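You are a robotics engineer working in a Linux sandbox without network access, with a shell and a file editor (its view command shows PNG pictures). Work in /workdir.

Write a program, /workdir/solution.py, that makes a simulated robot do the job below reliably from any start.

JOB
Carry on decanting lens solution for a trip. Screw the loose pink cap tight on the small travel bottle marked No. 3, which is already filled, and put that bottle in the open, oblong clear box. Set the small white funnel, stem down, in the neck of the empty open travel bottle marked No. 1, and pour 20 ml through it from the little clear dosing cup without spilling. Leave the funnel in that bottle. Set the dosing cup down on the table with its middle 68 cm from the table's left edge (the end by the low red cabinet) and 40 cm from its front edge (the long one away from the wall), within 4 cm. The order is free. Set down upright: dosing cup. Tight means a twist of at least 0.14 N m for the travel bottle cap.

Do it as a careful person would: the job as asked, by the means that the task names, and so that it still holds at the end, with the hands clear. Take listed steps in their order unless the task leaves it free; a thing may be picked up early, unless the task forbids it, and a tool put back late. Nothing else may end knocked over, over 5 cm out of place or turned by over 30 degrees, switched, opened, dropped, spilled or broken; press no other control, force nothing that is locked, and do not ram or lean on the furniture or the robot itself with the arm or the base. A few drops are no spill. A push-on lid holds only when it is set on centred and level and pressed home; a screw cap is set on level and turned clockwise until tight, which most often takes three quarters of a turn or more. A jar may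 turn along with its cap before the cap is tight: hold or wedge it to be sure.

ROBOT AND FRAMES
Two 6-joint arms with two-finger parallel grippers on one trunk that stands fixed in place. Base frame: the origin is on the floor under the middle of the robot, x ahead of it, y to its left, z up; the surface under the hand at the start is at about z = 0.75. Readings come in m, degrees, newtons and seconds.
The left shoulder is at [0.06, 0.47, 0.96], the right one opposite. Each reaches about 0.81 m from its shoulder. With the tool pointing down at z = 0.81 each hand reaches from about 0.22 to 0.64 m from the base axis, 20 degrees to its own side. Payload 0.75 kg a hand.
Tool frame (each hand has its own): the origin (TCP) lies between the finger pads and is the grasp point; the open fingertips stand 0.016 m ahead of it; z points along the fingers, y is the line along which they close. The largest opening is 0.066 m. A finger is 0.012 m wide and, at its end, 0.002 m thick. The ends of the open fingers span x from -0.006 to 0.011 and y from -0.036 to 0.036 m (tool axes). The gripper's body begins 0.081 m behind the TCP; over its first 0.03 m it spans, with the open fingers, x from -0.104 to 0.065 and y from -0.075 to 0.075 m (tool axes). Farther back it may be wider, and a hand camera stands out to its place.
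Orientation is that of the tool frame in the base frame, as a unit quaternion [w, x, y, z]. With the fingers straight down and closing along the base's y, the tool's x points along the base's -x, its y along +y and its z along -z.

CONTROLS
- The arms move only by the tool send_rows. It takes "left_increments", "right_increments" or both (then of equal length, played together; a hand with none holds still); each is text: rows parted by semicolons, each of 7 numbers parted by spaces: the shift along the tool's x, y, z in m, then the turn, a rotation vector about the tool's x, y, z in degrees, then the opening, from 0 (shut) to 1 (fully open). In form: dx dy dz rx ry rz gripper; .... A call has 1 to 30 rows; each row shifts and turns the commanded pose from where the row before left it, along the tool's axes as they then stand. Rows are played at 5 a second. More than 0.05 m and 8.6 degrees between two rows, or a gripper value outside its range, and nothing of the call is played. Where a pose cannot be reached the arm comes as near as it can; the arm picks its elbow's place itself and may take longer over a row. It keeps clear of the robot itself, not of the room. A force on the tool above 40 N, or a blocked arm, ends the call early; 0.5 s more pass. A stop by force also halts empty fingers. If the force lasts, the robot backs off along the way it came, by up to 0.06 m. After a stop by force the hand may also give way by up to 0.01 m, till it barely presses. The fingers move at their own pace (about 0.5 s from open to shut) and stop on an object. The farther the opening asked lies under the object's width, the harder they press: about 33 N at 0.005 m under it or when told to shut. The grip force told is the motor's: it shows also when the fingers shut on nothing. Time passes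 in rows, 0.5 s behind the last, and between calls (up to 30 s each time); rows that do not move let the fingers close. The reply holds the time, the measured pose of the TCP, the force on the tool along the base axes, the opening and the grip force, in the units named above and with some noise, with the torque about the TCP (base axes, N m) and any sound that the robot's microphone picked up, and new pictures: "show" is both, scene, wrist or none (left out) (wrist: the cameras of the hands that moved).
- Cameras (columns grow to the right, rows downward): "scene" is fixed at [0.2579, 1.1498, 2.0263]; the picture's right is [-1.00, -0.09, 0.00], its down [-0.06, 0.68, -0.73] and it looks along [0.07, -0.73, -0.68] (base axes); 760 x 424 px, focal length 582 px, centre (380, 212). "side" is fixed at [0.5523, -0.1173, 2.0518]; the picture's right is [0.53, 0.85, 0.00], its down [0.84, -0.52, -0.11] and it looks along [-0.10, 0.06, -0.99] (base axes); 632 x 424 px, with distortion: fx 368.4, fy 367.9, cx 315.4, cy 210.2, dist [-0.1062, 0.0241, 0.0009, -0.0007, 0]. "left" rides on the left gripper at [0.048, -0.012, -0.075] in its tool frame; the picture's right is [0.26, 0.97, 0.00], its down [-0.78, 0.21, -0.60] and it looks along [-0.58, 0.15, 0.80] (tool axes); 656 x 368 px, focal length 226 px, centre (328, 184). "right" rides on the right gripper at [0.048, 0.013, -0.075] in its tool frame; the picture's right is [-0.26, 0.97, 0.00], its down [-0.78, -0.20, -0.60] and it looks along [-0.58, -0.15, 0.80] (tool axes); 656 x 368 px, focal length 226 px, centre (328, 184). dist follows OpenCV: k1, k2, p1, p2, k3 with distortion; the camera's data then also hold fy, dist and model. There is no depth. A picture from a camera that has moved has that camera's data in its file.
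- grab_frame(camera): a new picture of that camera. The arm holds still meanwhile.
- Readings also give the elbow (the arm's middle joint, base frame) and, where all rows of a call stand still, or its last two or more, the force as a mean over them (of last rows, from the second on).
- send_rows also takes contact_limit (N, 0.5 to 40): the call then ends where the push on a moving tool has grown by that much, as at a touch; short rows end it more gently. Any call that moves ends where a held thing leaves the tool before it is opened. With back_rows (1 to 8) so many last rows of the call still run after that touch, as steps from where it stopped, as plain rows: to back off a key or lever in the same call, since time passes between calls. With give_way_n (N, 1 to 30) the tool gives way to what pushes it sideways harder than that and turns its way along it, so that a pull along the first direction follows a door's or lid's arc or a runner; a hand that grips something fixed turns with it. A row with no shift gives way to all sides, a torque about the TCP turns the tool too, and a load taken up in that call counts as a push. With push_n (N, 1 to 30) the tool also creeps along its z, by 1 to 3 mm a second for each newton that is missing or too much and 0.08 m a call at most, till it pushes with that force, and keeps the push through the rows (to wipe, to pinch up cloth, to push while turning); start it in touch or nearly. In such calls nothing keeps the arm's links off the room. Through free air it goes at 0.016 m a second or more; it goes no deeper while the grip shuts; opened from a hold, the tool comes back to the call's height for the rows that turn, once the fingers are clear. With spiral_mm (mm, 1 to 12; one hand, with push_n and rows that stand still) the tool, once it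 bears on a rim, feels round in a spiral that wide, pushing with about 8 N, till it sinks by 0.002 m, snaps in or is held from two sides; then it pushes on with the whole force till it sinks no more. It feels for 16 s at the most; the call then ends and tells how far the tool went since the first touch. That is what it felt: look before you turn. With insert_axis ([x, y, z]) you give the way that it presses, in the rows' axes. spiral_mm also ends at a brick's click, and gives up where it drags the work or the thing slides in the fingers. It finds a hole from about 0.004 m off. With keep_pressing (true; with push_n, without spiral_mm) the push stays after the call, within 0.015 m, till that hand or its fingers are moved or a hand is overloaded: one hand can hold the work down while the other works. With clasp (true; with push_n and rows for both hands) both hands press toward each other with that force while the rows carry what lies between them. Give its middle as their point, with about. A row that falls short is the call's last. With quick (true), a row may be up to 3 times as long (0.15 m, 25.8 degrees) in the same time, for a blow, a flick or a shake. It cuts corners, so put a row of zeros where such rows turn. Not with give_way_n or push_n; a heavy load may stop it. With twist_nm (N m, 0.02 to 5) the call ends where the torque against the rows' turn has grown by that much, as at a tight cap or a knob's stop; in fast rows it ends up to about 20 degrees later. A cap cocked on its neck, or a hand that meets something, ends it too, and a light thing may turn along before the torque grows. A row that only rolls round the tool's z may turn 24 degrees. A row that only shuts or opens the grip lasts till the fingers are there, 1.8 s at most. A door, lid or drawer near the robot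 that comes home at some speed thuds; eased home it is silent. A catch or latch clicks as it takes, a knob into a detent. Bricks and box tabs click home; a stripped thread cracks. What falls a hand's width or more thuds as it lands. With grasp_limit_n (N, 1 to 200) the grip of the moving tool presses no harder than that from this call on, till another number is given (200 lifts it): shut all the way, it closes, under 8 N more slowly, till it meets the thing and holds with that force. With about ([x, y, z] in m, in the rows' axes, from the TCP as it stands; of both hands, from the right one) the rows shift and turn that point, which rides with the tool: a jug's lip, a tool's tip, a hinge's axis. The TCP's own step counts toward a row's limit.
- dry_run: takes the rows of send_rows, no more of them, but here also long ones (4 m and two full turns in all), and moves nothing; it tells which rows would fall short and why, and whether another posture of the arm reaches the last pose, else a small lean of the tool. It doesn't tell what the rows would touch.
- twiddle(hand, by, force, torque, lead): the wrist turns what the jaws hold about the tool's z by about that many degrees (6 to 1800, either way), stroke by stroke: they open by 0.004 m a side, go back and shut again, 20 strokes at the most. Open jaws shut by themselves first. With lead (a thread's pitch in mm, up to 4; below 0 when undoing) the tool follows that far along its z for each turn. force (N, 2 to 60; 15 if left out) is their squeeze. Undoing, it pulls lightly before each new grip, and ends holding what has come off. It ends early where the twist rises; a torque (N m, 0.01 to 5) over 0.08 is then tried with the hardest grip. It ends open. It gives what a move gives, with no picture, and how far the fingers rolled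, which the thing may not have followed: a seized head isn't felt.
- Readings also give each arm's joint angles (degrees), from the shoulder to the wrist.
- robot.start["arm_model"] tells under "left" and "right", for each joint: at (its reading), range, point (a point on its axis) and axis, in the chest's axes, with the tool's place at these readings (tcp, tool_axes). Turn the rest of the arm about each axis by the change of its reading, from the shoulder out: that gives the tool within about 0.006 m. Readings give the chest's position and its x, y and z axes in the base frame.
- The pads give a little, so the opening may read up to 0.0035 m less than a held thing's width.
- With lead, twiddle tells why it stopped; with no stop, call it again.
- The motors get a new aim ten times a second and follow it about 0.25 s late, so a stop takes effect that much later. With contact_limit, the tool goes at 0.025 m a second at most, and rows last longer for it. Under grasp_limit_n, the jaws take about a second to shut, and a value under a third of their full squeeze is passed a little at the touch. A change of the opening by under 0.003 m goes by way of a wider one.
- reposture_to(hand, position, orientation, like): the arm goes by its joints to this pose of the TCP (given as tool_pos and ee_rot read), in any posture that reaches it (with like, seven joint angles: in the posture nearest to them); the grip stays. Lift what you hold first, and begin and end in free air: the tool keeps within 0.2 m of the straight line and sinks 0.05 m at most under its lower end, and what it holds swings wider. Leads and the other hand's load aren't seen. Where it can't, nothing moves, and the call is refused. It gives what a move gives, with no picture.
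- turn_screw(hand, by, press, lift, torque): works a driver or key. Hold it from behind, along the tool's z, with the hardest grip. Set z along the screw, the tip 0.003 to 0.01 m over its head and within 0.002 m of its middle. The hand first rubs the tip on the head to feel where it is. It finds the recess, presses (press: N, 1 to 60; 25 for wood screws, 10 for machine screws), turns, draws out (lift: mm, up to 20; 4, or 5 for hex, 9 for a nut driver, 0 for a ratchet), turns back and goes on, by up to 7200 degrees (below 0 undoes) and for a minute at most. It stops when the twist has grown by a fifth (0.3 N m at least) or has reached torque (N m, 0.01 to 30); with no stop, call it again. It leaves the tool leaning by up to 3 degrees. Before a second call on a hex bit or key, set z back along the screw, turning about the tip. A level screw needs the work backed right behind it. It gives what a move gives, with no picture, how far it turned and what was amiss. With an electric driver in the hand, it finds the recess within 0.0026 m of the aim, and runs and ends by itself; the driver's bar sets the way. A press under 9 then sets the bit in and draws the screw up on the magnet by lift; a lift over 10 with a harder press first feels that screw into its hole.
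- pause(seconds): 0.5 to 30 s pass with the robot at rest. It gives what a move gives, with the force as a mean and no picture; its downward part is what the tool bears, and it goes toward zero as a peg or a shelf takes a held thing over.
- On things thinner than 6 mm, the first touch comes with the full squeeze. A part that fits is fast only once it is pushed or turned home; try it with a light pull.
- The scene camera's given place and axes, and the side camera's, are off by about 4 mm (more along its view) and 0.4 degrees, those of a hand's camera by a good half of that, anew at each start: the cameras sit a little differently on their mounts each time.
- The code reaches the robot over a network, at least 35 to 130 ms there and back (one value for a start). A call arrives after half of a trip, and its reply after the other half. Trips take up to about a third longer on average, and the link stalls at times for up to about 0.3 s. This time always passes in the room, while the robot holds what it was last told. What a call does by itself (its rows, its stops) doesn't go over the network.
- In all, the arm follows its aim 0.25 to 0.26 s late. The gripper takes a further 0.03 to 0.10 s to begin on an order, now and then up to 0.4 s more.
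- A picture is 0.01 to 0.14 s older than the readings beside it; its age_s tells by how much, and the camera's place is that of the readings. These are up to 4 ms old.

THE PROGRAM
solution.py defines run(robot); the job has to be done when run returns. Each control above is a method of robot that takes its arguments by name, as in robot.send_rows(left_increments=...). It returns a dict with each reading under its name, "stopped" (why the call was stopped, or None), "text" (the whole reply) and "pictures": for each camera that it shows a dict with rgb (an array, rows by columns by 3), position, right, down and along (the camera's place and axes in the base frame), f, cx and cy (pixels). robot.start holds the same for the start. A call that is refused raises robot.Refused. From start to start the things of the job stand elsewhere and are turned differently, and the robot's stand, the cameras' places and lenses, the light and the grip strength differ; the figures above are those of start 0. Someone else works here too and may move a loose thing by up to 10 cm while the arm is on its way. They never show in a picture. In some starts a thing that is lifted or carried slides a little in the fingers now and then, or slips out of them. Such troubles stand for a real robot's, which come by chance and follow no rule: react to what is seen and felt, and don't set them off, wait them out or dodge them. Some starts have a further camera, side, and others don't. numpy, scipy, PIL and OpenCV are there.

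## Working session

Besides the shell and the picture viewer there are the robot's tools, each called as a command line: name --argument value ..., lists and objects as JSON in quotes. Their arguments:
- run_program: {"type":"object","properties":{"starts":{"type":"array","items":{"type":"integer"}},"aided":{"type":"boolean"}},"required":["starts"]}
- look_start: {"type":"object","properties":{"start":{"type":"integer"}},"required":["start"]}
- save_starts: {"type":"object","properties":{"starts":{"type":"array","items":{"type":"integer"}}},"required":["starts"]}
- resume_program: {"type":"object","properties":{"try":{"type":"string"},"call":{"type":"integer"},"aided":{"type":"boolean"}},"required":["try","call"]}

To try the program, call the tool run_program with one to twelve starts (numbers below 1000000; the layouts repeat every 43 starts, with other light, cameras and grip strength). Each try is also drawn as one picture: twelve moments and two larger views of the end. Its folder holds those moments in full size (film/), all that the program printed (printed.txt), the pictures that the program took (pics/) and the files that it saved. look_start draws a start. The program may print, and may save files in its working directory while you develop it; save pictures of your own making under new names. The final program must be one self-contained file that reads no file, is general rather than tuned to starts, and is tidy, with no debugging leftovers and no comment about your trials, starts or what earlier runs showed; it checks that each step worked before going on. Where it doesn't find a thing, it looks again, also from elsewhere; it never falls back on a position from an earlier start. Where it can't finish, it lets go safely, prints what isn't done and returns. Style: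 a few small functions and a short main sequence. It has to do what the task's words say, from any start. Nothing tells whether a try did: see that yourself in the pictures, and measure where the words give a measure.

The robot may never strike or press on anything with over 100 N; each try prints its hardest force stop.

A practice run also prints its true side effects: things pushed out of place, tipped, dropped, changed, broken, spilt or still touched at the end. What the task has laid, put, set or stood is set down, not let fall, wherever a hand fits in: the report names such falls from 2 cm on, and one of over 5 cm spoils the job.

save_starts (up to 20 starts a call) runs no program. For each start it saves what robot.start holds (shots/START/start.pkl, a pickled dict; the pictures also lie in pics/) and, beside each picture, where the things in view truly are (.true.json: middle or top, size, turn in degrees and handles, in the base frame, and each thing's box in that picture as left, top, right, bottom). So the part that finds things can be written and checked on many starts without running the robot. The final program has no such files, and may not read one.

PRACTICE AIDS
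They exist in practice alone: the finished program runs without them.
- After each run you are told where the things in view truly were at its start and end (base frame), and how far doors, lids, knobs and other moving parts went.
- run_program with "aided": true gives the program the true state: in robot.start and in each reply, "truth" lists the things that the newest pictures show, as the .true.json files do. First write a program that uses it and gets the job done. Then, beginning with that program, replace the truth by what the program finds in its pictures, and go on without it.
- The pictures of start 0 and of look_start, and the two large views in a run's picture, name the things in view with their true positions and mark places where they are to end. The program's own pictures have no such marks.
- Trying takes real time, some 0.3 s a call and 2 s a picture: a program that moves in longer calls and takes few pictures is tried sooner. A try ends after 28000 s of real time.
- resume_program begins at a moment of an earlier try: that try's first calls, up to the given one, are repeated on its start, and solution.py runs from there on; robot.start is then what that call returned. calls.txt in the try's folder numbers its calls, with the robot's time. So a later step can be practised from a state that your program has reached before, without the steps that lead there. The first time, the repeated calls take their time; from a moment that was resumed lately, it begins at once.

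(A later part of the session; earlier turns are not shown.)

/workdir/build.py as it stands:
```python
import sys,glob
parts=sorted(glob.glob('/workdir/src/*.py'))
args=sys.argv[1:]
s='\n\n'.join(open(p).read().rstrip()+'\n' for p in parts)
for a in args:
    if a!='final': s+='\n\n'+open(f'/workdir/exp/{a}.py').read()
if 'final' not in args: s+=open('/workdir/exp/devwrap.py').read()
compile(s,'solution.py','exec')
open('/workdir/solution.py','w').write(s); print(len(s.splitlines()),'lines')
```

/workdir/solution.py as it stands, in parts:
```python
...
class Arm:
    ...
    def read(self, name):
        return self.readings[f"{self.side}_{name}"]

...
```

```bash
cd /workdir; cat src/g_job.py exp/hooks.py exp/devwrap.py exp/common.py
```

```text
# ---------------------------------------------------------------- the job

TIGHT = 0.25  # N m on the wrist's reading, which has the joint's friction in it
CUP_GOAL = np.array([0.40, -0.68])  # from the table's front left corner
POUR_TILTS = (55, 50)
POUR_ROLLS = (0, 20, 32, 40, 47, 54, 61, 68, 75, 83, 91, 100, 110, 122, 136, 150)


def screw_cap_on(world):
    arm, bottle = world.left, world.full
    shift(world, bottle, lambda spot: workable(world, Grip(arm, -UP, 0), world.capped, spot, bottle))
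    take(world, world.cap, grips([arm], [0]), lambda grip: grip.arm is arm)
    arm.travel(bottle.at(0.15), arm.load.up, arm.load.foot, roll=-160)
    for height in (0.15, 0.115):
        hover(world, arm, bottle, height)
    arm.home_in(bottle.at(0.083))
    arm.nudge(-0.013 * UP)
    arm.rows([STILL] * 6, push_n=5)
    if arm.load_foot()[2] > bottle.at(0.071)[2]:
        raise Trouble("the cap did not go onto the neck")
    arm.rows([[0, 0, 0, 0, 0, 15]] * 21, push_n=6)
    for lift in (0.02, SAFE - 0.02):
        arm.move(arm.pose().origin + lift * UP, speed=0.05 + lift / 2)
    if locate(arm.view(), BOTTLE, bottle.foot, span=0.006).score > FAIR_FIT:
        raise Trouble("the cap's thread did not take")
    bottle.foot, arm.load = None, Load(world.capped, arm.load.foot - 0.063 * arm.load.up, arm.load.up)
    world.join(world.cap, bottle, world.capped)


def tighten_cap(world):
    """The right hand holds the bottle in the air while the left one turns the cap."""
    left, right = world.arms
    take(world, world.capped, grips([left], [0]), lambda grip: grip.arm is left and angle(grip.up, -UP) < 6)
    world.use(left).travel(np.array([0.33, 0.12, 1.0]), -UP, roll=-60)
    check_load(left)
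    body = left.pose().place(left.load.foot + 0.026 * left.load.up)
    right.go(body, leaning(90), 0.12 * UP)
    try:
        for back, speed in ((0.06, 0.1), (-0.002, 0.05)):
            right.move(body, back * UP, speed=speed, within=0.003)
        right.grip(0, 200)
        if right.read("finger_gap") < world.capped.width - 0.003:
            raise Trouble("the right hand has no good hold of the bottle")
        stops = (left.rows([[0, 0, 0, 0, 0, 3.5]] * 30, twist_nm=TIGHT)["stopped"] for _ in range(2))
        if "torque" not in next(filter(None, stops), ""):
            raise Trouble("the cap did not come tight")
    finally:
        right.grip(0.066)
        right.move(right.pose().origin, 0.12 * UP, speed=0.1)
        right.park()


def pack_bottle(world):
    bottle = world.capped
    world.need(bottle)
    arm = take(world, bottle, grips(world.nearest_arms(world.box), (25, 35, 15, 45, 0, 50)),
               lambda grip: workable(world, grip, bottle, on_table(world.box), "box"))
    box = world.box
    if not sees_box(world, arm, box) or apart(box, world.box) > 0.03:
        raise Trouble("the box is not where it should be")
    set_down(world, arm, on_table(world.box, 0.002))
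    view = arm.view()
    if sample(view.pink, view.project(bottle.at(0.078) + np.mgrid[-1:1:5j, -1:1:5j, 0:1].T * 0.01)).mean() < 0.3:
        raise Trouble("the bottle is not in the box")
    world.things.remove(bottle)


def free_cup(world):
    """Move the cup if the bottle, with the funnel in it, would keep the pouring hand from it."""
    world.need(world.cup, world.empty)
    later = copy(world)
    later.join(world.funnel, world.empty, world.funnelled)
    choice = grips(world.nearest_arms(world.cup.foot), POUR_TILTS)
    shift(world, world.cup, lambda spot: first_workable(later, choice, world.cup, spot))


def seat_funnel(world):
    """The stem has hardly any play in the neck, so it is set on gently, and anew if it meets the rim."""
    funnel, bottle = world.funnel, world.empty
    world.need(funnel, bottle)
    arms = world.nearest_arms(bottle.foot)
    arm = take(world, funnel, grips(arms, (25, 32, 18)) + sideways_grips(arms, (25,)) + grips(arms, (40, 12.5)),
               lambda grip: workable(world, grip, funnel, bottle.at(0.052), bottle))
    hover(world, arm, bottle, SAFE)
    for aside in (0, -0.001, 0.001, 0, -0.002, 0.002):
        hover(world, arm, bottle, 0.1)
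        arm.home_in(bottle.at(0.082) + aside * unit(arm.pose().axes[:, 0] * [1, 1, 0]))
        arm.nudge(bottle.at(0.074)[2] * UP - arm.load_foot() * UP)
        check_load(arm)
        if arm.load_foot()[2] < bottle.at(0.0775)[2]:
            break
    else:
        raise Trouble("the funnel's stem does not find the neck")
    for height in (0.064, 0.053):
        arm.nudge(bottle.at(height) - arm.load_foot())
    world.join(funnel, bottle, world.funnelled)
    release(arm)
    world.confirm(arm, world.funnelled, arm.view())


def tipped(load, roll):
    """With the hand rolled: the vertical and the cup's lip in tool axes, and the lip's height over the funnel."""
    up = about_z(roll) @ load.up
    downhill = load.up * (up @ load.up) - up
    lip = load.foot + CUP[-1, 1] * load.up + CUP[-1, 0] * downhill / max(np.linalg.norm(downhill), 0.3)
    return up, lip, np.interp(angle(up, load.up), [0, 20, 35, 70], [0.06, 0.05, 0.036, 0.026])


def pour(world):
    cup, bottle = world.cup, world.funnelled
    world.need(cup, bottle)
    arm = take(world, cup, grips(world.nearest_arms(cup.foot) if cup.foot is not None else world.arms, POUR_TILTS),
               lambda grip: grip.roll is None and angle(grip.up, -UP) > 40 and workable(world, grip, cup, bottle.at(SAFE), bottle))
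    lookout = bottle.at(0.15) + 0.11 * unit((arm.shoulder - bottle.foot) * [1, 1, 0])
    arm.carry(lookout, speed=0.12)
    world.confirm(arm, bottle, check_load(arm))
    for roll in POUR_ROLLS:
        up, lip, height = tipped(arm.load, roll)
        arm.go(bottle.at(bottle.height + height), up, lip, speed=0.04 if roll else 0.1, within=0.003)
        arm.rows([STILL] * 3)
    arm.rows([STILL] * 15)
    for roll in (110, 70, 35, 0):
        up, lip, height = tipped(arm.load, roll)
        arm.go(bottle.at(bottle.height + height + 0.005), up, lip, speed=0.1)
    arm.carry(lookout, speed=0.12)
    view = check_load(arm)
    world.confirm(arm, bottle, view)
    if not is_filled(view, bottle, Fit(bottle.foot, UP, 1)):
        raise Trouble("there is no liquid to be seen in the bottle")


def park_cup(world):
    cup, middle = world.cup, on_table(world.corner + CUP_GOAL)
    goal = max([middle] + [middle + about_z(turn) @ [0.012, 0, 0] for turn in range(0, 360, 45)],
               key=lambda spot: min(world.gap(spot, cup), 0.1))
    if cup.foot is None or apart(cup.foot, goal) > 0.012:
        arm = take(world, cup, grips(world.nearest_arms(goal), (35, 25, 45, 15, 0)),
                   lambda grip: workable(world, grip, cup, goal))
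        set_down(world, arm, goal)
        world.confirm(arm, cup, arm.view())


def clear_hands(world):
    for arm in world.arms:
        if arm.load:
            put_aside(world, arm)
    for arm in world.arms:
        arm.park()


def attempt(world, step):
    """Whether a step worked within a few tries, with a fresh look at everything before each new one."""
    for again in range(4):
        try:
            if again:
                regroup(world)
            step(world)
            return True
        except (Trouble, world.robot.Refused) as trouble:
            print(f"{step.__name__}: {trouble}")
    return False


def run(robot):
    world = World(robot)
    ready = attempt(world, take_stock)
    for part, steps in (("capping and packing bottle No. 3", (screw_cap_on, tighten_cap, pack_bottle)),
                        ("pouring into bottle No. 1", (free_cup, seat_funnel, pour)),
                        ("setting the dosing cup in its place", (park_cup,))):
        if not (ready and all(attempt(world, step) for step in steps)):
            print(f"Not done: {part}")
    if not attempt(world, clear_hands):
        print("Not done: clearing the hands")
KEY={'the pink cap':'cap','bottle No. 3':'b3','bottle No. 1':'b1','the funnel':'funnel','the dosing cup':'cup','the capped bottle':'b3','the bottle with the funnel':'b1'}
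NOTES=[]
def note(*a): NOTES.append(f"[{len(LOG)-1} t{STATE.get('t',0):.0f}] "+' '.join(str(x) for x in a)); open('dev.txt','w').write('\n'.join(NOTES)+'\n')
def true_named(name,near):
    L=[t for t in STATE.get('list',[]) if t['name']==name and 'centre' in t]
    return min(L,key=lambda t:apart(t['centre'],near)) if L else None
def true_of(thing,near): return true_named(NAMES[KEY[thing.name]][0],near)
def im(v): return np.round(mm(v)).astype(int)
_sees=World.sees
def sees(s,arm,thing,view,**k):
    old=thing.foot; STATE['scores']=[]; ok=_sees(s,arm,thing,view,**k); t=true_of(thing,thing.foot)
    if STATE.get('step')!='take_stock': note('  sees',arm.side[0],KEY[thing.name],ok,STATE['scores'],'moved',mm(thing.foot-old),'err',t and (im(thing.foot-t['centre'])[:2],t['tilt']))
    return ok
World.sees=sees
_sees_box=sees_box
def sees_box(w,arm,place):
    ok=_sees_box(w,arm,place); t=true_named('travel box',place)
    note('  box',arm.side[0],ok,ok and t and (im(w.box[:2]-t['centre'][:2]),round((w.box[2]-t['yaw'])%180))); return ok
_is_filled=is_filled
def is_filled(view,thing,fit):
    note('  filled?',KEY[thing.name],round(float(foot_colour(view,view.grey,thing.shape,fit)),2)); return _is_filled(view,thing,fit)
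def capturn(arm):
    L=[[t for t in STATE.get('list',[]) if t['name']==n and 'centre' in t and apart(t['centre'],arm.pose().origin)<0.03] for n in ('travel bottle cap','travel bottle')]
    return 'rel %.0f'%((L[0][0]['yaw']-L[1][0]['yaw'])%360) if all(L) else ''
_check_load=check_load
def check_load(arm):
    old=arm.load; STATE['scores']=[]; n=len(STATE.get('fits',[]))
    try: return _check_load(arm)
    finally:
        new=arm.load or old; t=true_of(old.thing,arm.pose().origin); del STATE.get('fits',[])[n:]
        if arm.load: keep_fit(STATE['view'],new.thing.shape,Fit(arm.load_foot(),arm.pose().axes@new.up,max(STATE['scores'])))
        mid=new.foot+new.thing.height/2*new.up
        note('  load',arm.side[0],KEY[old.thing.name],max(STATE['scores'],default=0),'foot',mm(new.foot),'up',np.round(np.degrees(np.cross(new.up,arm.up)),1),'gap',arm.read('finger_gap'),'true tilt',t and t['tilt'],'err',t and im(arm.pose().place(mid)-t['centre']),'z',im(arm.pose().place(new.foot)[2]-TABLE),capturn(arm))
_view=Arm.view
def view_(s): STATE['view']=_view(s); return STATE['view']
Arm.view=view_
_home=Arm.home_in
def home_in(s,foot):
    n=len(LOG); _home(s,foot); note('  home',len(LOG)-n,'calls, miss',mm(s.load_foot()-foot))
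Arm.home_in=home_in
def traced(name,show=lambda *a,**k:''):
    f=globals()[name]
    def g(*a,**k):
        note(name,show(*a,**k))
        if show.__code__.co_argcount==0: STATE['step']=name
        try: return f(*a,**k)
        except Trouble as e:
            if not getattr(e,'told',0): e.told=1; note('TROUBLE',e)
            raise
    g.__name__=name; globals()[name]=g
for n in ('take_stock','screw_cap_on','tighten_cap','pack_bottle','free_cup','seat_funnel','pour','park_cup','regroup'): traced(n)
traced('pick',lambda w,g,t:(KEY[t.name],g.arm.side,round(angle(g.up,-UP)),g.roll))
traced('set_down',lambda w,a,f,*r:(a.side,im(f).tolist()))
traced('find_missing',lambda w:[KEY[x.name] for x in w.missing()])
_call=Arm.call
def call(s,control,**a):
    r=_call(s,control,**a)
    if r['stopped'] or 'short' in r['text'] or 'push_n' in a or 'twist_nm' in a or 'hear' in r['text'] or 'sound' in r['text']:
        note('  call',s.side[0],[l[:110] for l in r['text'].split('\n') if 'short' in l or not l.startswith(('left','right','t:','chest'))][:3],'tcp',im(s.pose().origin),'q5',round(s.joints()[5]),'F',s.read('wrist_force'),'M',s.read('moment'),'gaps',r['left_finger_gap'],r['right_finger_gap'])
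    return r
Arm.call=call

# ================= development only
import pickle, traceback, time
np.set_printoptions(precision=4, suppress=True, linewidth=170)
LOG=[]; STATE={'truth':{}, 'n':0}
class Logged:
    def __init__(s, robot):
        s._r=robot; s.start=robot.start; s.Refused=robot.Refused; s._keep('start',{},robot.start)
    def _keep(s,name,args,rep):
        d={k:v for k,v in rep.items() if k!='pictures'}; d['call']=name; d['args']=args
        d['pictures']={c:{k:(v if k!='rgb' else cv2.imencode('.png',v[...,::-1])[1]) for k,v in p.items()} for c,p in (rep.get('pictures') or {}).items()}
        w=STATE.get('world')
        if w: d['arms']={a.side:dict(offsets=a.offsets.tolist(),camera=[a.camera.origin.tolist(),a.camera.axes.tolist()],aim=a.aim.tolist(),opening=a.opening) for a in w.arms}
        LOG.append(d)
        if 't' in rep: STATE['t']=rep['t']
        if rep.get('truth'): STATE['list']=rep['truth']
    def __getattr__(s,name):
        def f(**a):
            if STATE.get('world') and STATE.get('step')!='take_stock': LOG[-1]['world']=snapshot(STATE['world'])
            rep=getattr(s._r,name)(**a); s._keep(name,a,rep); return rep
        return f
def say(*a): print(f"[{len(LOG)-1} t{STATE.get('t',0):.0f}]",*a)
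def mm(v): return np.round(np.asarray(v)*1e3,1)
def truth(name,i=0,lst=None):
    L=[t for t in (lst or STATE['list']) if t['name']==name]
    return L[i] if len(L)>i else None
def status(arm,tag=''):
    p=arm.pose()
    say(tag,arm.side[0],'tcp',mm(p.origin),'lag',np.round(arm.aim-arm.joints(),1),'q',np.round(arm.joints(),0),'F',arm.read('wrist_force'),'M',arm.read('moment'),'gap',arm.read('finger_gap'),arm.read('finger_force'),arm.readings['stopped'] or '')
_locate=locate
def keep_fit(view,shape,fit):
    px=outline(view,shape,fit.foot,fit.axis)[1]; c=px.mean(0); r=int(max(40,0.75*np.ptp(px,axis=0).max())); z=300/(2*r)
    M=np.array([[z,0,150-z*c[0]],[0,z,150-z*c[1]]])
    im=cv2.warpAffine(view.picture['rgb'][...,::-1].copy(),M,(300,300),flags=cv2.INTER_CUBIC)
    for p in px: cv2.circle(im,tuple(np.round(M@[*p,1]).astype(int).tolist()),1,(0,255,0),-1)
    cv2.putText(im,f"c{len(LOG)-1} s{fit.score:.2f}",(3,14),0,0.5,(255,255,255),1)
    STATE.setdefault('fits',[]).append(im)
def locate(view,shape,foot,*a,**k):
    fit=_locate(view,shape,foot,*a,**k)
    STATE.setdefault('scores',[]).append(round(float(fit.score),2))
    if STATE.get('step')!='take_stock': keep_fit(view,shape,fit)
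    return fit
def snapshot(w):
    marks={}
    def mk(m): return None if m is None else marks.setdefault(id(m),(len(marks),m.guess.tolist(),m.xy.tolist()))[0]
    names=('cap','full','empty','funnel','cup','capped','funnelled'); nm={id(getattr(w,n)):n for n in names}
    return dict(things=[nm[id(t)] for t in w.things],feet={n:(None if getattr(w,n).foot is None else getattr(w,n).foot.tolist(),mk(getattr(w,n).mark)) for n in names},
      box=None if w.box is None else w.box.tolist(),corner=None if w.corner is None else w.corner.tolist(),bare=None if w.bare is None else cv2.imencode('.png',w.bare.astype(np.uint8))[1].tobytes(),
      sightings=[(s.arm.side,s.joints.tolist(),mk(s.mark),s.seen[0].tolist(),float(s.seen[1])) for s in w.sightings],marks=sorted(marks.values()),
      arms={a.side:dict(offsets=a.offsets.tolist(),camera=[a.camera.origin.tolist(),a.camera.axes.tolist()],aim=a.aim.tolist(),opening=a.opening,up=a.up.tolist(),roll=None if a.roll is None else float(a.roll),synced=a.synced,
         load=a.load and (nm[id(a.load.thing)],a.load.foot.tolist(),a.load.up.tolist())) for a in w.arms},cams=list(w.robot.start['pictures']))
def revive(robot,S):
    dummy=dict(position=[0,0,0],right=[1,0,0],down=[0,1,0],along=[0,0,1])
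    robot.start=dict(robot.start,pictures={c:dummy for c in S['cams']}); w=World(robot); marks=[]
    for _,g,xy in S['marks']: marks.append(Mark(g)); marks[-1].xy=np.array(xy)
    for n,(f,m) in S['feet'].items(): t=getattr(w,n); t.foot=f and np.array(f); t.mark=None if m is None else marks[m]
    w.things=[getattr(w,n) for n in S['things']]; w.box=S['box'] and np.array(S['box']); w.corner=S['corner'] and np.array(S['corner'])
    w.bare=S['bare'] and cv2.imdecode(np.frombuffer(S['bare'],np.uint8),0)>0
    w.sightings=[Sighting(getattr(w,a),np.array(q),marks[m],(np.array(p),h)) for a,q,m,p,h in S['sightings']]
    for a in w.arms:
        d=S['arms'][a.side]; a.offsets,a.aim,a.up=(np.array(d[k]) for k in ('offsets','aim','up')); a.camera=Pose(*map(np.array,d['camera']))
        a.opening,a.roll,a.synced=d['opening'],d['roll'],d['synced']; a.load=d['load'] and Load(getattr(w,d['load'][0]),*map(np.array,d['load'][1:]))
    return w
def dump():
    pickle.dump(LOG,open('log.pkl','wb'))
    F=STATE.get('fits',[])
    for k in range(0,len(F),24):
        f=F[k:k+24]; f=f+[np.zeros_like(f[0])]*(-len(f)%6)
        cv2.imwrite(f'fits{k//24}.jpg',cv2.resize(np.vstack([np.hstack(f[i:i+6]) for i in range(0,len(f),6)]),None,fx=.8,fy=.8,interpolation=cv2.INTER_AREA))
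_init=World.__init__
def _winit(s,robot):
    _init(s,robot); STATE['world']=s
World.__init__=_winit
def restore(robot,arms):
    pics=robot.start.setdefault('pictures',{}) or {}
    dummy=dict(position=[0,0,0],right=[1,0,0],down=[0,1,0],along=[0,0,1])
    robot.start=dict(robot.start,pictures={'left':dummy,'right':dummy,**pics})
    w=World(robot)
    for a in w.arms:
        d=arms.get(a.side,{})
        for k,v in d.items(): setattr(a,k,Pose(np.array(v[0]),np.array(v[1])) if k=='camera' else v if k=='opening' else np.array(v))
    return w
_run=run
def run(robot):
    try: _run(Logged(robot))
    except Trouble: pass
    except Exception: print(traceback.format_exc()[-900:])
    finally: dump()
NAMES=dict(cap=('travel bottle cap',0),b3=('travel bottle',0),b1=('travel bottle',1),funnel=('small funnel',0),cup=('dosing cup',0),box=('travel box',0))
def st(arm,tag,*names):
    ts=[truth(*NAMES[n]) for n in names]
    say(tag,arm.side[0],'tcp',mm(arm.pose().origin),'q',np.round(arm.joints()),'F',arm.read('wrist_force'),'M',arm.read('moment'),'gap',arm.read('finger_gap'),arm.read('finger_force'),[t and (t['centre'],t['yaw'],t['tilt']) for t in ts])
```

```bash
cd /workdir; python3 build.py common hooks; cat exp/common.py; python3 -c "import ast;ast.parse(open('solution.py').read())"
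```

```text
1350 lines
NAMES=dict(cap=('travel bottle cap',0),b3=('travel bottle',0),b1=('travel bottle',1),funnel=('small funnel',0),cup=('dosing cup',0),box=('travel box',0))
def st(arm,tag,*names):
    ts=[truth(*NAMES[n]) for n in names]
    say(tag,arm.side[0],'tcp',mm(arm.pose().origin),'q',np.round(arm.joints()),'F',arm.read('wrist_force'),'M',arm.read('moment'),'gap',arm.read('finger_gap'),arm.read('finger_force'),[t and (t['centre'],t['yaw'],t['tilt']) for t in ts])
```

run_program --starts '[0,1,2,3]' --aided true

```text
start 0: the program ran to its end; ended at 914 s after 366 calls; force stops 0; side effects: dosing cup tipped; lens case was pushed out of place; picture: runs/027_start0/film.png
truly, at the start (base frame, m): travel bottle middle [0.542, 0.259, 0.79], turned 51.0 degrees; travel box middle [0.586, -0.027, 0.78], turned 80.0 degrees; small funnel middle [0.454, 0.057, 0.778], turned 42.0 degrees; travel bottle middle [0.365, -0.044, 0.79], turned 59.0 degrees; dosing cup middle [0.443, -0.332, 0.771], turned -110.0 degrees; table top [0.615, -0.02, 0.75], turned -90.0 degrees; travel bottle cap middle [0.33, 0.19, 0.761], turned -90.0 degrees
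truly, at the end (base frame, m): travel bottle middle [0.336, 0.113, 0.79], turned -132.0 degrees; travel box middle [0.586, -0.027, 0.78], turned 80.0 degrees; small funnel middle [0.365, -0.044, 0.833], turned 29.0 degrees; travel bottle middle [0.365, -0.044, 0.79], turned 59.0 degrees; dosing cup middle [0.544, -0.266, 0.767], turned 148.0 degrees; table top [0.615, -0.02, 0.75], turned -90.0 degrees; microfibre cloth middle [0.543, -0.592, 0.753], its own corners [[0.454, -0.51, 0.753], [0.461, -0.676, 0.753], [0.627, -0.672, 0.753], [0.621, -0.506, 0.753]], 100% lying open; travel bottle cap middle [0.336, 0.113, 0.824], turned -43.0 degrees; lens case cap middle [0.57, -0.233, 0.783], turned -60.0 degrees
truly, parts that move: lens solution bottle flip lid turns from 0 (shut) to 150 (open) degrees: -0 at the start, -0 to -0 on the way, -0 at the end; kitchen scale tare button slides from 0 (shut) to 2 (open) mm: -0 at the start, -0 to -0 on the way, -0 at the end
tighten_cap: the right hand has no good hold of the bottle
tighten_cap: the right hand has no good hold of the bottle
tighten_cap: the right hand has no good hold of the bottle
tighten_cap: the right hand has no good hold of the bottle
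Not done: capping and packing bottle No. 3
park_cup: the dosing cup is not where it should be

start 1: the program ran to its end; ended at 832 s after 348 calls; force stops 0; side effects: dosing cup broken; picture: runs/027_start1/film.png
truly, at the start (base frame, m): travel bottle middle [0.445, 0.052, 0.79], turned -134.0 degrees; travel box middle [0.615, -0.142, 0.78], turned 159.0 degrees; small funnel middle [0.344, -0.072, 0.778], turned -177.0 degrees; travel bottle middle [0.337, -0.148, 0.79], turned -179.0 degrees; dosing cup middle [0.409, -0.328, 0.771], turned 160.0 degrees; table top [0.565, -0.07, 0.75], turned -90.0 degrees; travel bottle cap middle [0.28, 0.14, 0.761], turned -90.0 degrees
truly, at the end (base frame, m): travel bottle middle [0.325, 0.114, 0.79], turned 17.0 degrees; travel box middle [0.615, -0.142, 0.78], turned 159.0 degrees; small funnel middle [0.338, -0.147, 0.833], turned -180.0 degrees; travel bottle middle [0.338, -0.147, 0.79], turned -180.0 degrees; dosing cup middle [0.505, -0.283, 0.771], turned 161.0 degrees; table top [0.565, -0.07, 0.75], turned -90.0 degrees; microfibre cloth middle [0.493, -0.642, 0.753], its own corners [[0.404, -0.56, 0.753], [0.41, -0.726, 0.753], [0.577, -0.722, 0.753], [0.571, -0.556, 0.753]], 100% lying open; travel bottle cap middle [0.325, 0.114, 0.824], turned -24.0 degrees; lens case cap middle [0.693, -0.575, 0.783], turned -90.0 degrees
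truly, parts that move: lens solution bottle flip lid turns from 0 (shut) to 150 (open) degrees: -0 at the start, -0 to -0 on the way, -0 at the end
tighten_cap: the right hand has no good hold of the bottle
tighten_cap: the right hand has no good hold of the bottle
tighten_cap: the right hand has no good hold of the bottle
tighten_cap: the right hand has no good hold of the bottle
Not done: capping and packing bottle No. 3

start 2: the program ran to its end; ended at 653 s after 250 calls; force stops 1, the hardest at 40 N; side effects: funnel is still touched; picture: runs/027_start2/film.png
truly, at the start (base frame, m): travel bottle middle [0.449, 0.245, 0.79], turned -10.0 degrees; travel box middle [0.594, 0.001, 0.78], turned -56.0 degrees; small funnel middle [0.381, 0.113, 0.778], turned -109.0 degrees; travel bottle middle [0.404, -0.084, 0.79], turned -156.0 degrees; dosing cup middle [0.467, -0.336, 0.771], turned 48.0 degrees; table top [0.615, -0.02, 0.75], turned -90.0 degrees; travel bottle cap middle [0.33, 0.19, 0.761], turned -90.0 degrees
truly, at the end (base frame, m): travel bottle middle [0.311, 0.131, 0.79], turned 118.0 degrees; travel box middle [0.594, 0.001, 0.78], turned -56.0 degrees; small funnel middle [0.403, -0.083, 0.866], turned -126.0 degrees; travel bottle middle [0.404, -0.084, 0.79], turned -156.0 degrees; dosing cup middle [0.467, -0.336, 0.771], turned 48.0 degrees; table top [0.615, -0.02, 0.75], turned -90.0 degrees; travel bottle cap middle [0.311, 0.131, 0.824], turned -40.0 degrees; microfibre cloth middle [0.543, -0.592, 0.753], its own corners [[0.454, -0.51, 0.753], [0.46, -0.676, 0.753], [0.627, -0.672, 0.753], [0.621, -0.506, 0.753]], 100% lying open; lens case cap middle [0.684, -0.525, 0.783], turned -90.0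 degrees; lid middle [0.83, -0.15, 0.768], turned -90.0 degrees
truly, parts that move: kitchen scale tare button slides from 0 (shut) to 2 (open) mm: -0 at the start, -0 to -0 on the way, -0 at the end; lens solution bottle flip lid turns from 0 (shut) to 150 (open) degrees: -0 at the start, -0 to -0 on the way, -0 at the end
tighten_cap: the right hand has no good hold of the bottle
tighten_cap: the right hand has no good hold of the bottle
tighten_cap: the right hand has no good hold of the bottle
tighten_cap: the right hand has no good hold of the bottle
Not done: capping and packing bottle No. 3
seat_funnel: the left arm was held up: stopped in row 4 (left hand): the force on the tool passed its limit at 40 N (the readings are from after the stop); the commanded pose is now the measured one
seat_funnel: the left arm cannot reach [ 0.4  -0.09  0.93]
seat_funnel: the left arm cannot reach [ 0.4  -0.09  0.93]
seat_funnel: the left arm cannot reach [ 0.4  -0.09  0.93]
Not done: pouring into bottle No. 1
park_cup: the left arm cannot reach [ 0.4  -0.09  0.93]
park_cup: the left arm cannot reach [ 0.4  -0.09  0.93]
park_cup: the left arm cannot reach [ 0.4  -0.09  0.93]
park_cup: the left arm cannot reach [ 0.4  -0.09  0.93]
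Not done: setting the dosing cup in its place
clear_hands: the left arm cannot reach [ 0.4  -0.09  0.93]
clear_hands: the left arm cannot reach [ 0.4  -0.09  0.93]
clear_hands: the left arm cannot reach [ 0.4  -0.09  0.93]
clear_hands: the left arm cannot reach [ 0.4  -0.09  0.93]
Not done: clearing the hands

start 3: the program ran to its end; ended at 907 s after 347 calls; force stops 0; side effects: none; picture: runs/027_start3/film.png
truly, at the start (base frame, m): travel bottle middle [0.452, 0.051, 0.79], turned -172.0 degrees; travel box middle [0.649, -0.05, 0.78], turned 101.0 degrees; small funnel middle [0.248, 0.026, 0.778], turned -94.0 degrees; travel bottle middle [0.36, 0.011, 0.79], turned -171.0 degrees; dosing cup middle [0.388, -0.406, 0.771], turned -37.0 degrees; table top [0.565, -0.07, 0.75], turned -90.0 degrees; travel bottle cap middle [0.28, 0.14, 0.761], turned -90.0 degrees
truly, at the end (base frame, m): travel bottle middle [0.343, 0.114, 0.79], turned 32.0 degrees; travel box middle [0.649, -0.05, 0.78], turned 101.0 degrees; small funnel middle [0.36, 0.011, 0.833], turned -110.0 degrees; travel bottle middle [0.36, 0.011, 0.79], turned -170.0 degrees; dosing cup middle [0.518, -0.284, 0.771], turned -27.0 degrees; table top [0.565, -0.07, 0.75], turned -90.0 degrees; microfibre cloth middle [0.493, -0.642, 0.753], its own corners [[0.404, -0.56, 0.753], [0.41, -0.726, 0.753], [0.577, -0.722, 0.753], [0.571, -0.556, 0.753]], 100% lying open; travel bottle cap middle [0.343, 0.114, 0.824], turned -22.0 degrees; lens case cap middle [0.665, -0.611, 0.783], turned -90.0 degrees
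truly, parts that move: lens solution bottle flip lid turns from 0 (shut) to 150 (open) degrees: -0 at the start, -0 to -0 on the way, -0 at the end; kitchen scale tare button slides from 0 (shut) to 2 (open) mm: -0 at the start, -0 to -0 on the way, -0 at the end
tighten_cap: the right hand has no good hold of the bottle
tighten_cap: the right hand has no good hold of the bottle
tighten_cap: the right hand has no good hold of the bottle
tighten_cap: the right hand has no good hold of the bottle
Not done: capping and packing bottle No. 3
```

```bash
cd /workdir; cut -c1-260 runs/027_start0/dev.txt | awk 'NR<=32 || /free_cup/{f=1} NR<=32||f' | awk 'NR<=32{print;next} /free_cup/{g=1} g'
```

```text
[0 t0] take_stock 
[0 t0] find_missing ['cap', 'b3', 'b1', 'funnel', 'cup']
[21 t35]   box r True (array([6, 7]), 1)
[32 t81]   filled? b3 1.0
[69 t192] screw_cap_on 
[69 t192] pick ('cap', 'left', 0, 0)
[71 t196]   sees l cap True [0.88] moved [ 1.2 -0.4 -0.8] err (array([-6,  1]), 0)
[74 t202]   sees l cap True [0.91] moved [-1.2  0.7 -0.2] err (array([-7,  2]), 0)
[82 t219]   load l cap 0.57 foot [ 1.4 -0.  23.5] up [-0.5 -0.3  0. ] gap 0.025 true tilt 1 err [-7  2  1] z 121 
[87 t238]   load l cap 0.53 foot [ 1.3  0.1 24.2] up [-0.3 -0.2  0. ] gap 0.025 true tilt 1 err [-7  3  0] z 148 rel 37
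[87 t238]   sees l b3 True [0.57] moved [-1.8  1.3 -2.7] err (array([-8,  3]), 0)
[89 t241]   load l cap 0.43 foot [ 1.2  0.1 24.5] up [ 0.1 -0.1 -0. ] gap 0.025 true tilt 1 err [-9  3  0] z 110 rel 35
[89 t241]   sees l b3 True [0.52] moved [-0.4 -0.8 -0.7] err (array([-9,  2]), 0)
[108 t263]   home 19 calls, miss [-0.4 -0.6  0.3]
[110 t266]   call l [] tcp [536 260 840] q5 -160 F [-0.9, 1.0, 12.2] M [0.31, 0.72, -0.02] gaps 0.025 0.066
[111 t271]   call l [] tcp [536 258 837] q5 154 F [-0.3, 0.6, 13.9] M [0.23, 0.49, -0.01] gaps 0.025 0.066
[115 t277] tighten_cap 
[120 t298]   load l b3 0.57 foot [ 1.4 -0.2 88.3] up [-0.7 -0.9  0. ] gap 0.025 true tilt 1 err [-9  4  4] z 164 rel 89
[129 t330] TROUBLE the right hand has no good hold of the bottle
[129 t330] regroup 
[133 t342]   sees r b1 True [0.62] moved [-1.1 -0.1  0.6] err (array([-9,  1]), 0)
[133 t342]   sees l funnel False [] moved [0. 0. 0.] err (array([-8,  2]), 0)
[135 t346]   sees r funnel True [0.85] moved [-2.1  1.2  0.2] err (array([-10,   3]), 0)
[137 t351]   sees r cup True [0.77] moved [-0.3  1.4  0.2] err (array([-5,  2]), 0)
[139 t356]   box r True (array([-6,  3]), 1)
[139 t356] find_missing []
[139 t356] tighten_cap 
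[142 t368]   load l b3 0.59 foot [ 0.8 -0.1 88.6] up [-0.8 -0.6  0. ] gap 0.025 true tilt 1 err [-9  4  3] z 161 rel 89
[152 t402] TROUBLE the right hand has no good hold of the bottle
[152 t402] regroup 
[156 t414]   sees r b1 True [0.61] moved [ 0.1 -0.5 -0.2] err (array([-9,  1]), 0)
[156 t414]   sees l funnel False [] moved [0. 0. 0.] err (array([-10,   3]), 0)
[197 t542] free_cup 
[197 t542] seat_funnel 
[197 t542] set_down ('left', [325, 115, 750])
[200 t547]   load l b3 0.66 foot [ 0.3 -0.4 85.9] up [0.6 1.5 0. ] gap 0.025 true tilt 2 err [-10   2   5] z 25 rel 89
[206 t556]   sees l b3 True [0.83] moved [1.1 1.1 0.2] err (array([-10,   3]), 0)
[206 t556] pick ('funnel', 'right', 25, None)
[209 t567]   sees r funnel True [0.86] moved [ 0.7  0.4 -0.1] err (array([-10,   2]), 0)
[212 t571]   sees r funnel True [0.89] moved [-0.6 -0.1 -0.1] err (array([-10,   2]), 0)
[219 t586]   load r funnel 0.82 foot [21.3  0.1 49.5] up [ 0.3  0.2 -0.2] gap 0.0438 true tilt 1 err [-9  4 -1] z 111 
[221 t592]   load r funnel 0.81 foot [21.3  0.1 49.4] up [-0. -0.  0.] gap 0.0438 true tilt 1 err [-9  2 -1] z 131 
[221 t592]   sees r b1 True [0.77] moved [ 0.5  1.  -0.6] err (array([-9,  2]), 0)
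[223 t595]   load r funnel 0.76 foot [21.2  0.1 49.5] up [-0.   0.1  0. ] gap 0.0438 true tilt 0 err [-10   2   0] z 100 
[223 t595]   sees r b1 True [0.69] moved [-0.7 -0.3  0.2] err (array([-10,   1]), 0)
[233 t606]   home 10 calls, miss [ 0.4  0.3 -0.6]
[235 t608]   load r funnel 0.67 foot [21.1  0.1 49.7] up [ 0.   0.1 -0. ] gap 0.0438 true tilt 1 err [-9  2 -1] z 75 
[241 t618]   sees r b1 True [0.65] moved [1.4 1.3 2.2] err (array([-8,  2]), 0)
[241 t618] pour 
[241 t618] pick ('cup', 'right', 55, None)
[243 t623]   sees r cup True [0.79] moved [-0.4  0.1  0. ] err (array([-6,  2]), 0)
[246 t630]   sees r cup True [0.53] moved [3.7 1.8 1.1] err (array([-2,  4]), 0)
[253 t648]   load r cup 0.25 foot [19.3 -0.  16.5] up [0. 0. 0.] gap 0.0292 true tilt 1 err [-2  4 -7] z 123 
[255 t652]   load r cup 0.13 foot [19.3 -0.  16.5] up [0. 0. 0.] gap 0.0271 true tilt 2 err [ -6   5 -16] z 152 
[255 t652]   sees r b1 True [0.5] moved [ 1.9  2.8 -0.3] err (array([-6,  5]), 0)
[294 t751]   load r cup 0.13 foot [19.3 -0.  16.5] up [0. 0. 0.] gap 0.0253 true tilt 7 err [ -8   4 -23] z 155 
[294 t751]   sees r b1 True [0.48] moved [-2.2 -2.8 -0.6] err (array([-9,  2]), 0)
[294 t751]   filled? b1 0.0
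[294 t751] park_cup 
[294 t751] set_down ('right', [564, -230, 750])
[297 t760]   load r cup 0.12 foot [19.3 -0.  16.5] up [0. 0. 0.] gap 0.025 true tilt 11 err [ -6   3 -24] z 25 
[303 t769]   sees r cup False [0.08] moved [0. 0. 0.] err (array([19, 33]), 83)
[303 t769] TROUBLE the dosing cup is not where it should be
[303 t769] regroup 
[308 t778]   sees r b1 True [0.63] moved [ 0.3 -1.6 -0.5] err (array([-8,  1]), 0)
[311 t788]   sees l b3 True [0.78] moved [ 0.4 -1.4  0. ] err (array([-10,   2]), 0)
[314 t797]   sees r cup False [0.08] moved [0. 0. 0.] err (array([19, 33]), 83)
[317 t808]   sees l cup False [0.06] moved [0. 0. 0.] err (array([19, 33]), 83)
[320 t818]   box r True (array([-11,   0]), 1)
[320 t818] find_missing ['cup']
[338 t854] park_cup 
[338 t854] pick ('cup', 'right', 35, None)
[340 t858]   sees r cup True [0.76] moved [-0.3  0.2 -0. ] err (array([ 197, -258]), 83)
[343 t863]   sees r cup True [0.64] moved [-0.9  0.3  2.9] err (array([ 196, -258]), 83)
[354 t886]   load r cup 0.36 foot [25.3  0.  28. ] up [ 0.  0. -0.] gap 0.0342 true tilt 83 err [ 200 -255  120] z 117 
[354 t886] set_down ('right', [564, -230, 750])
[358 t898]   load r cup 0.44 foot [25.3 -0.  28.6] up [ 0.2 -0.  -0.2] gap 0.0342 true tilt 84 err [17 36 23] z 20 
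[364 t907]   sees r cup True [0.55] moved [-2.4 -0.3 -3.1] err (array([18, 36]), 84)
```

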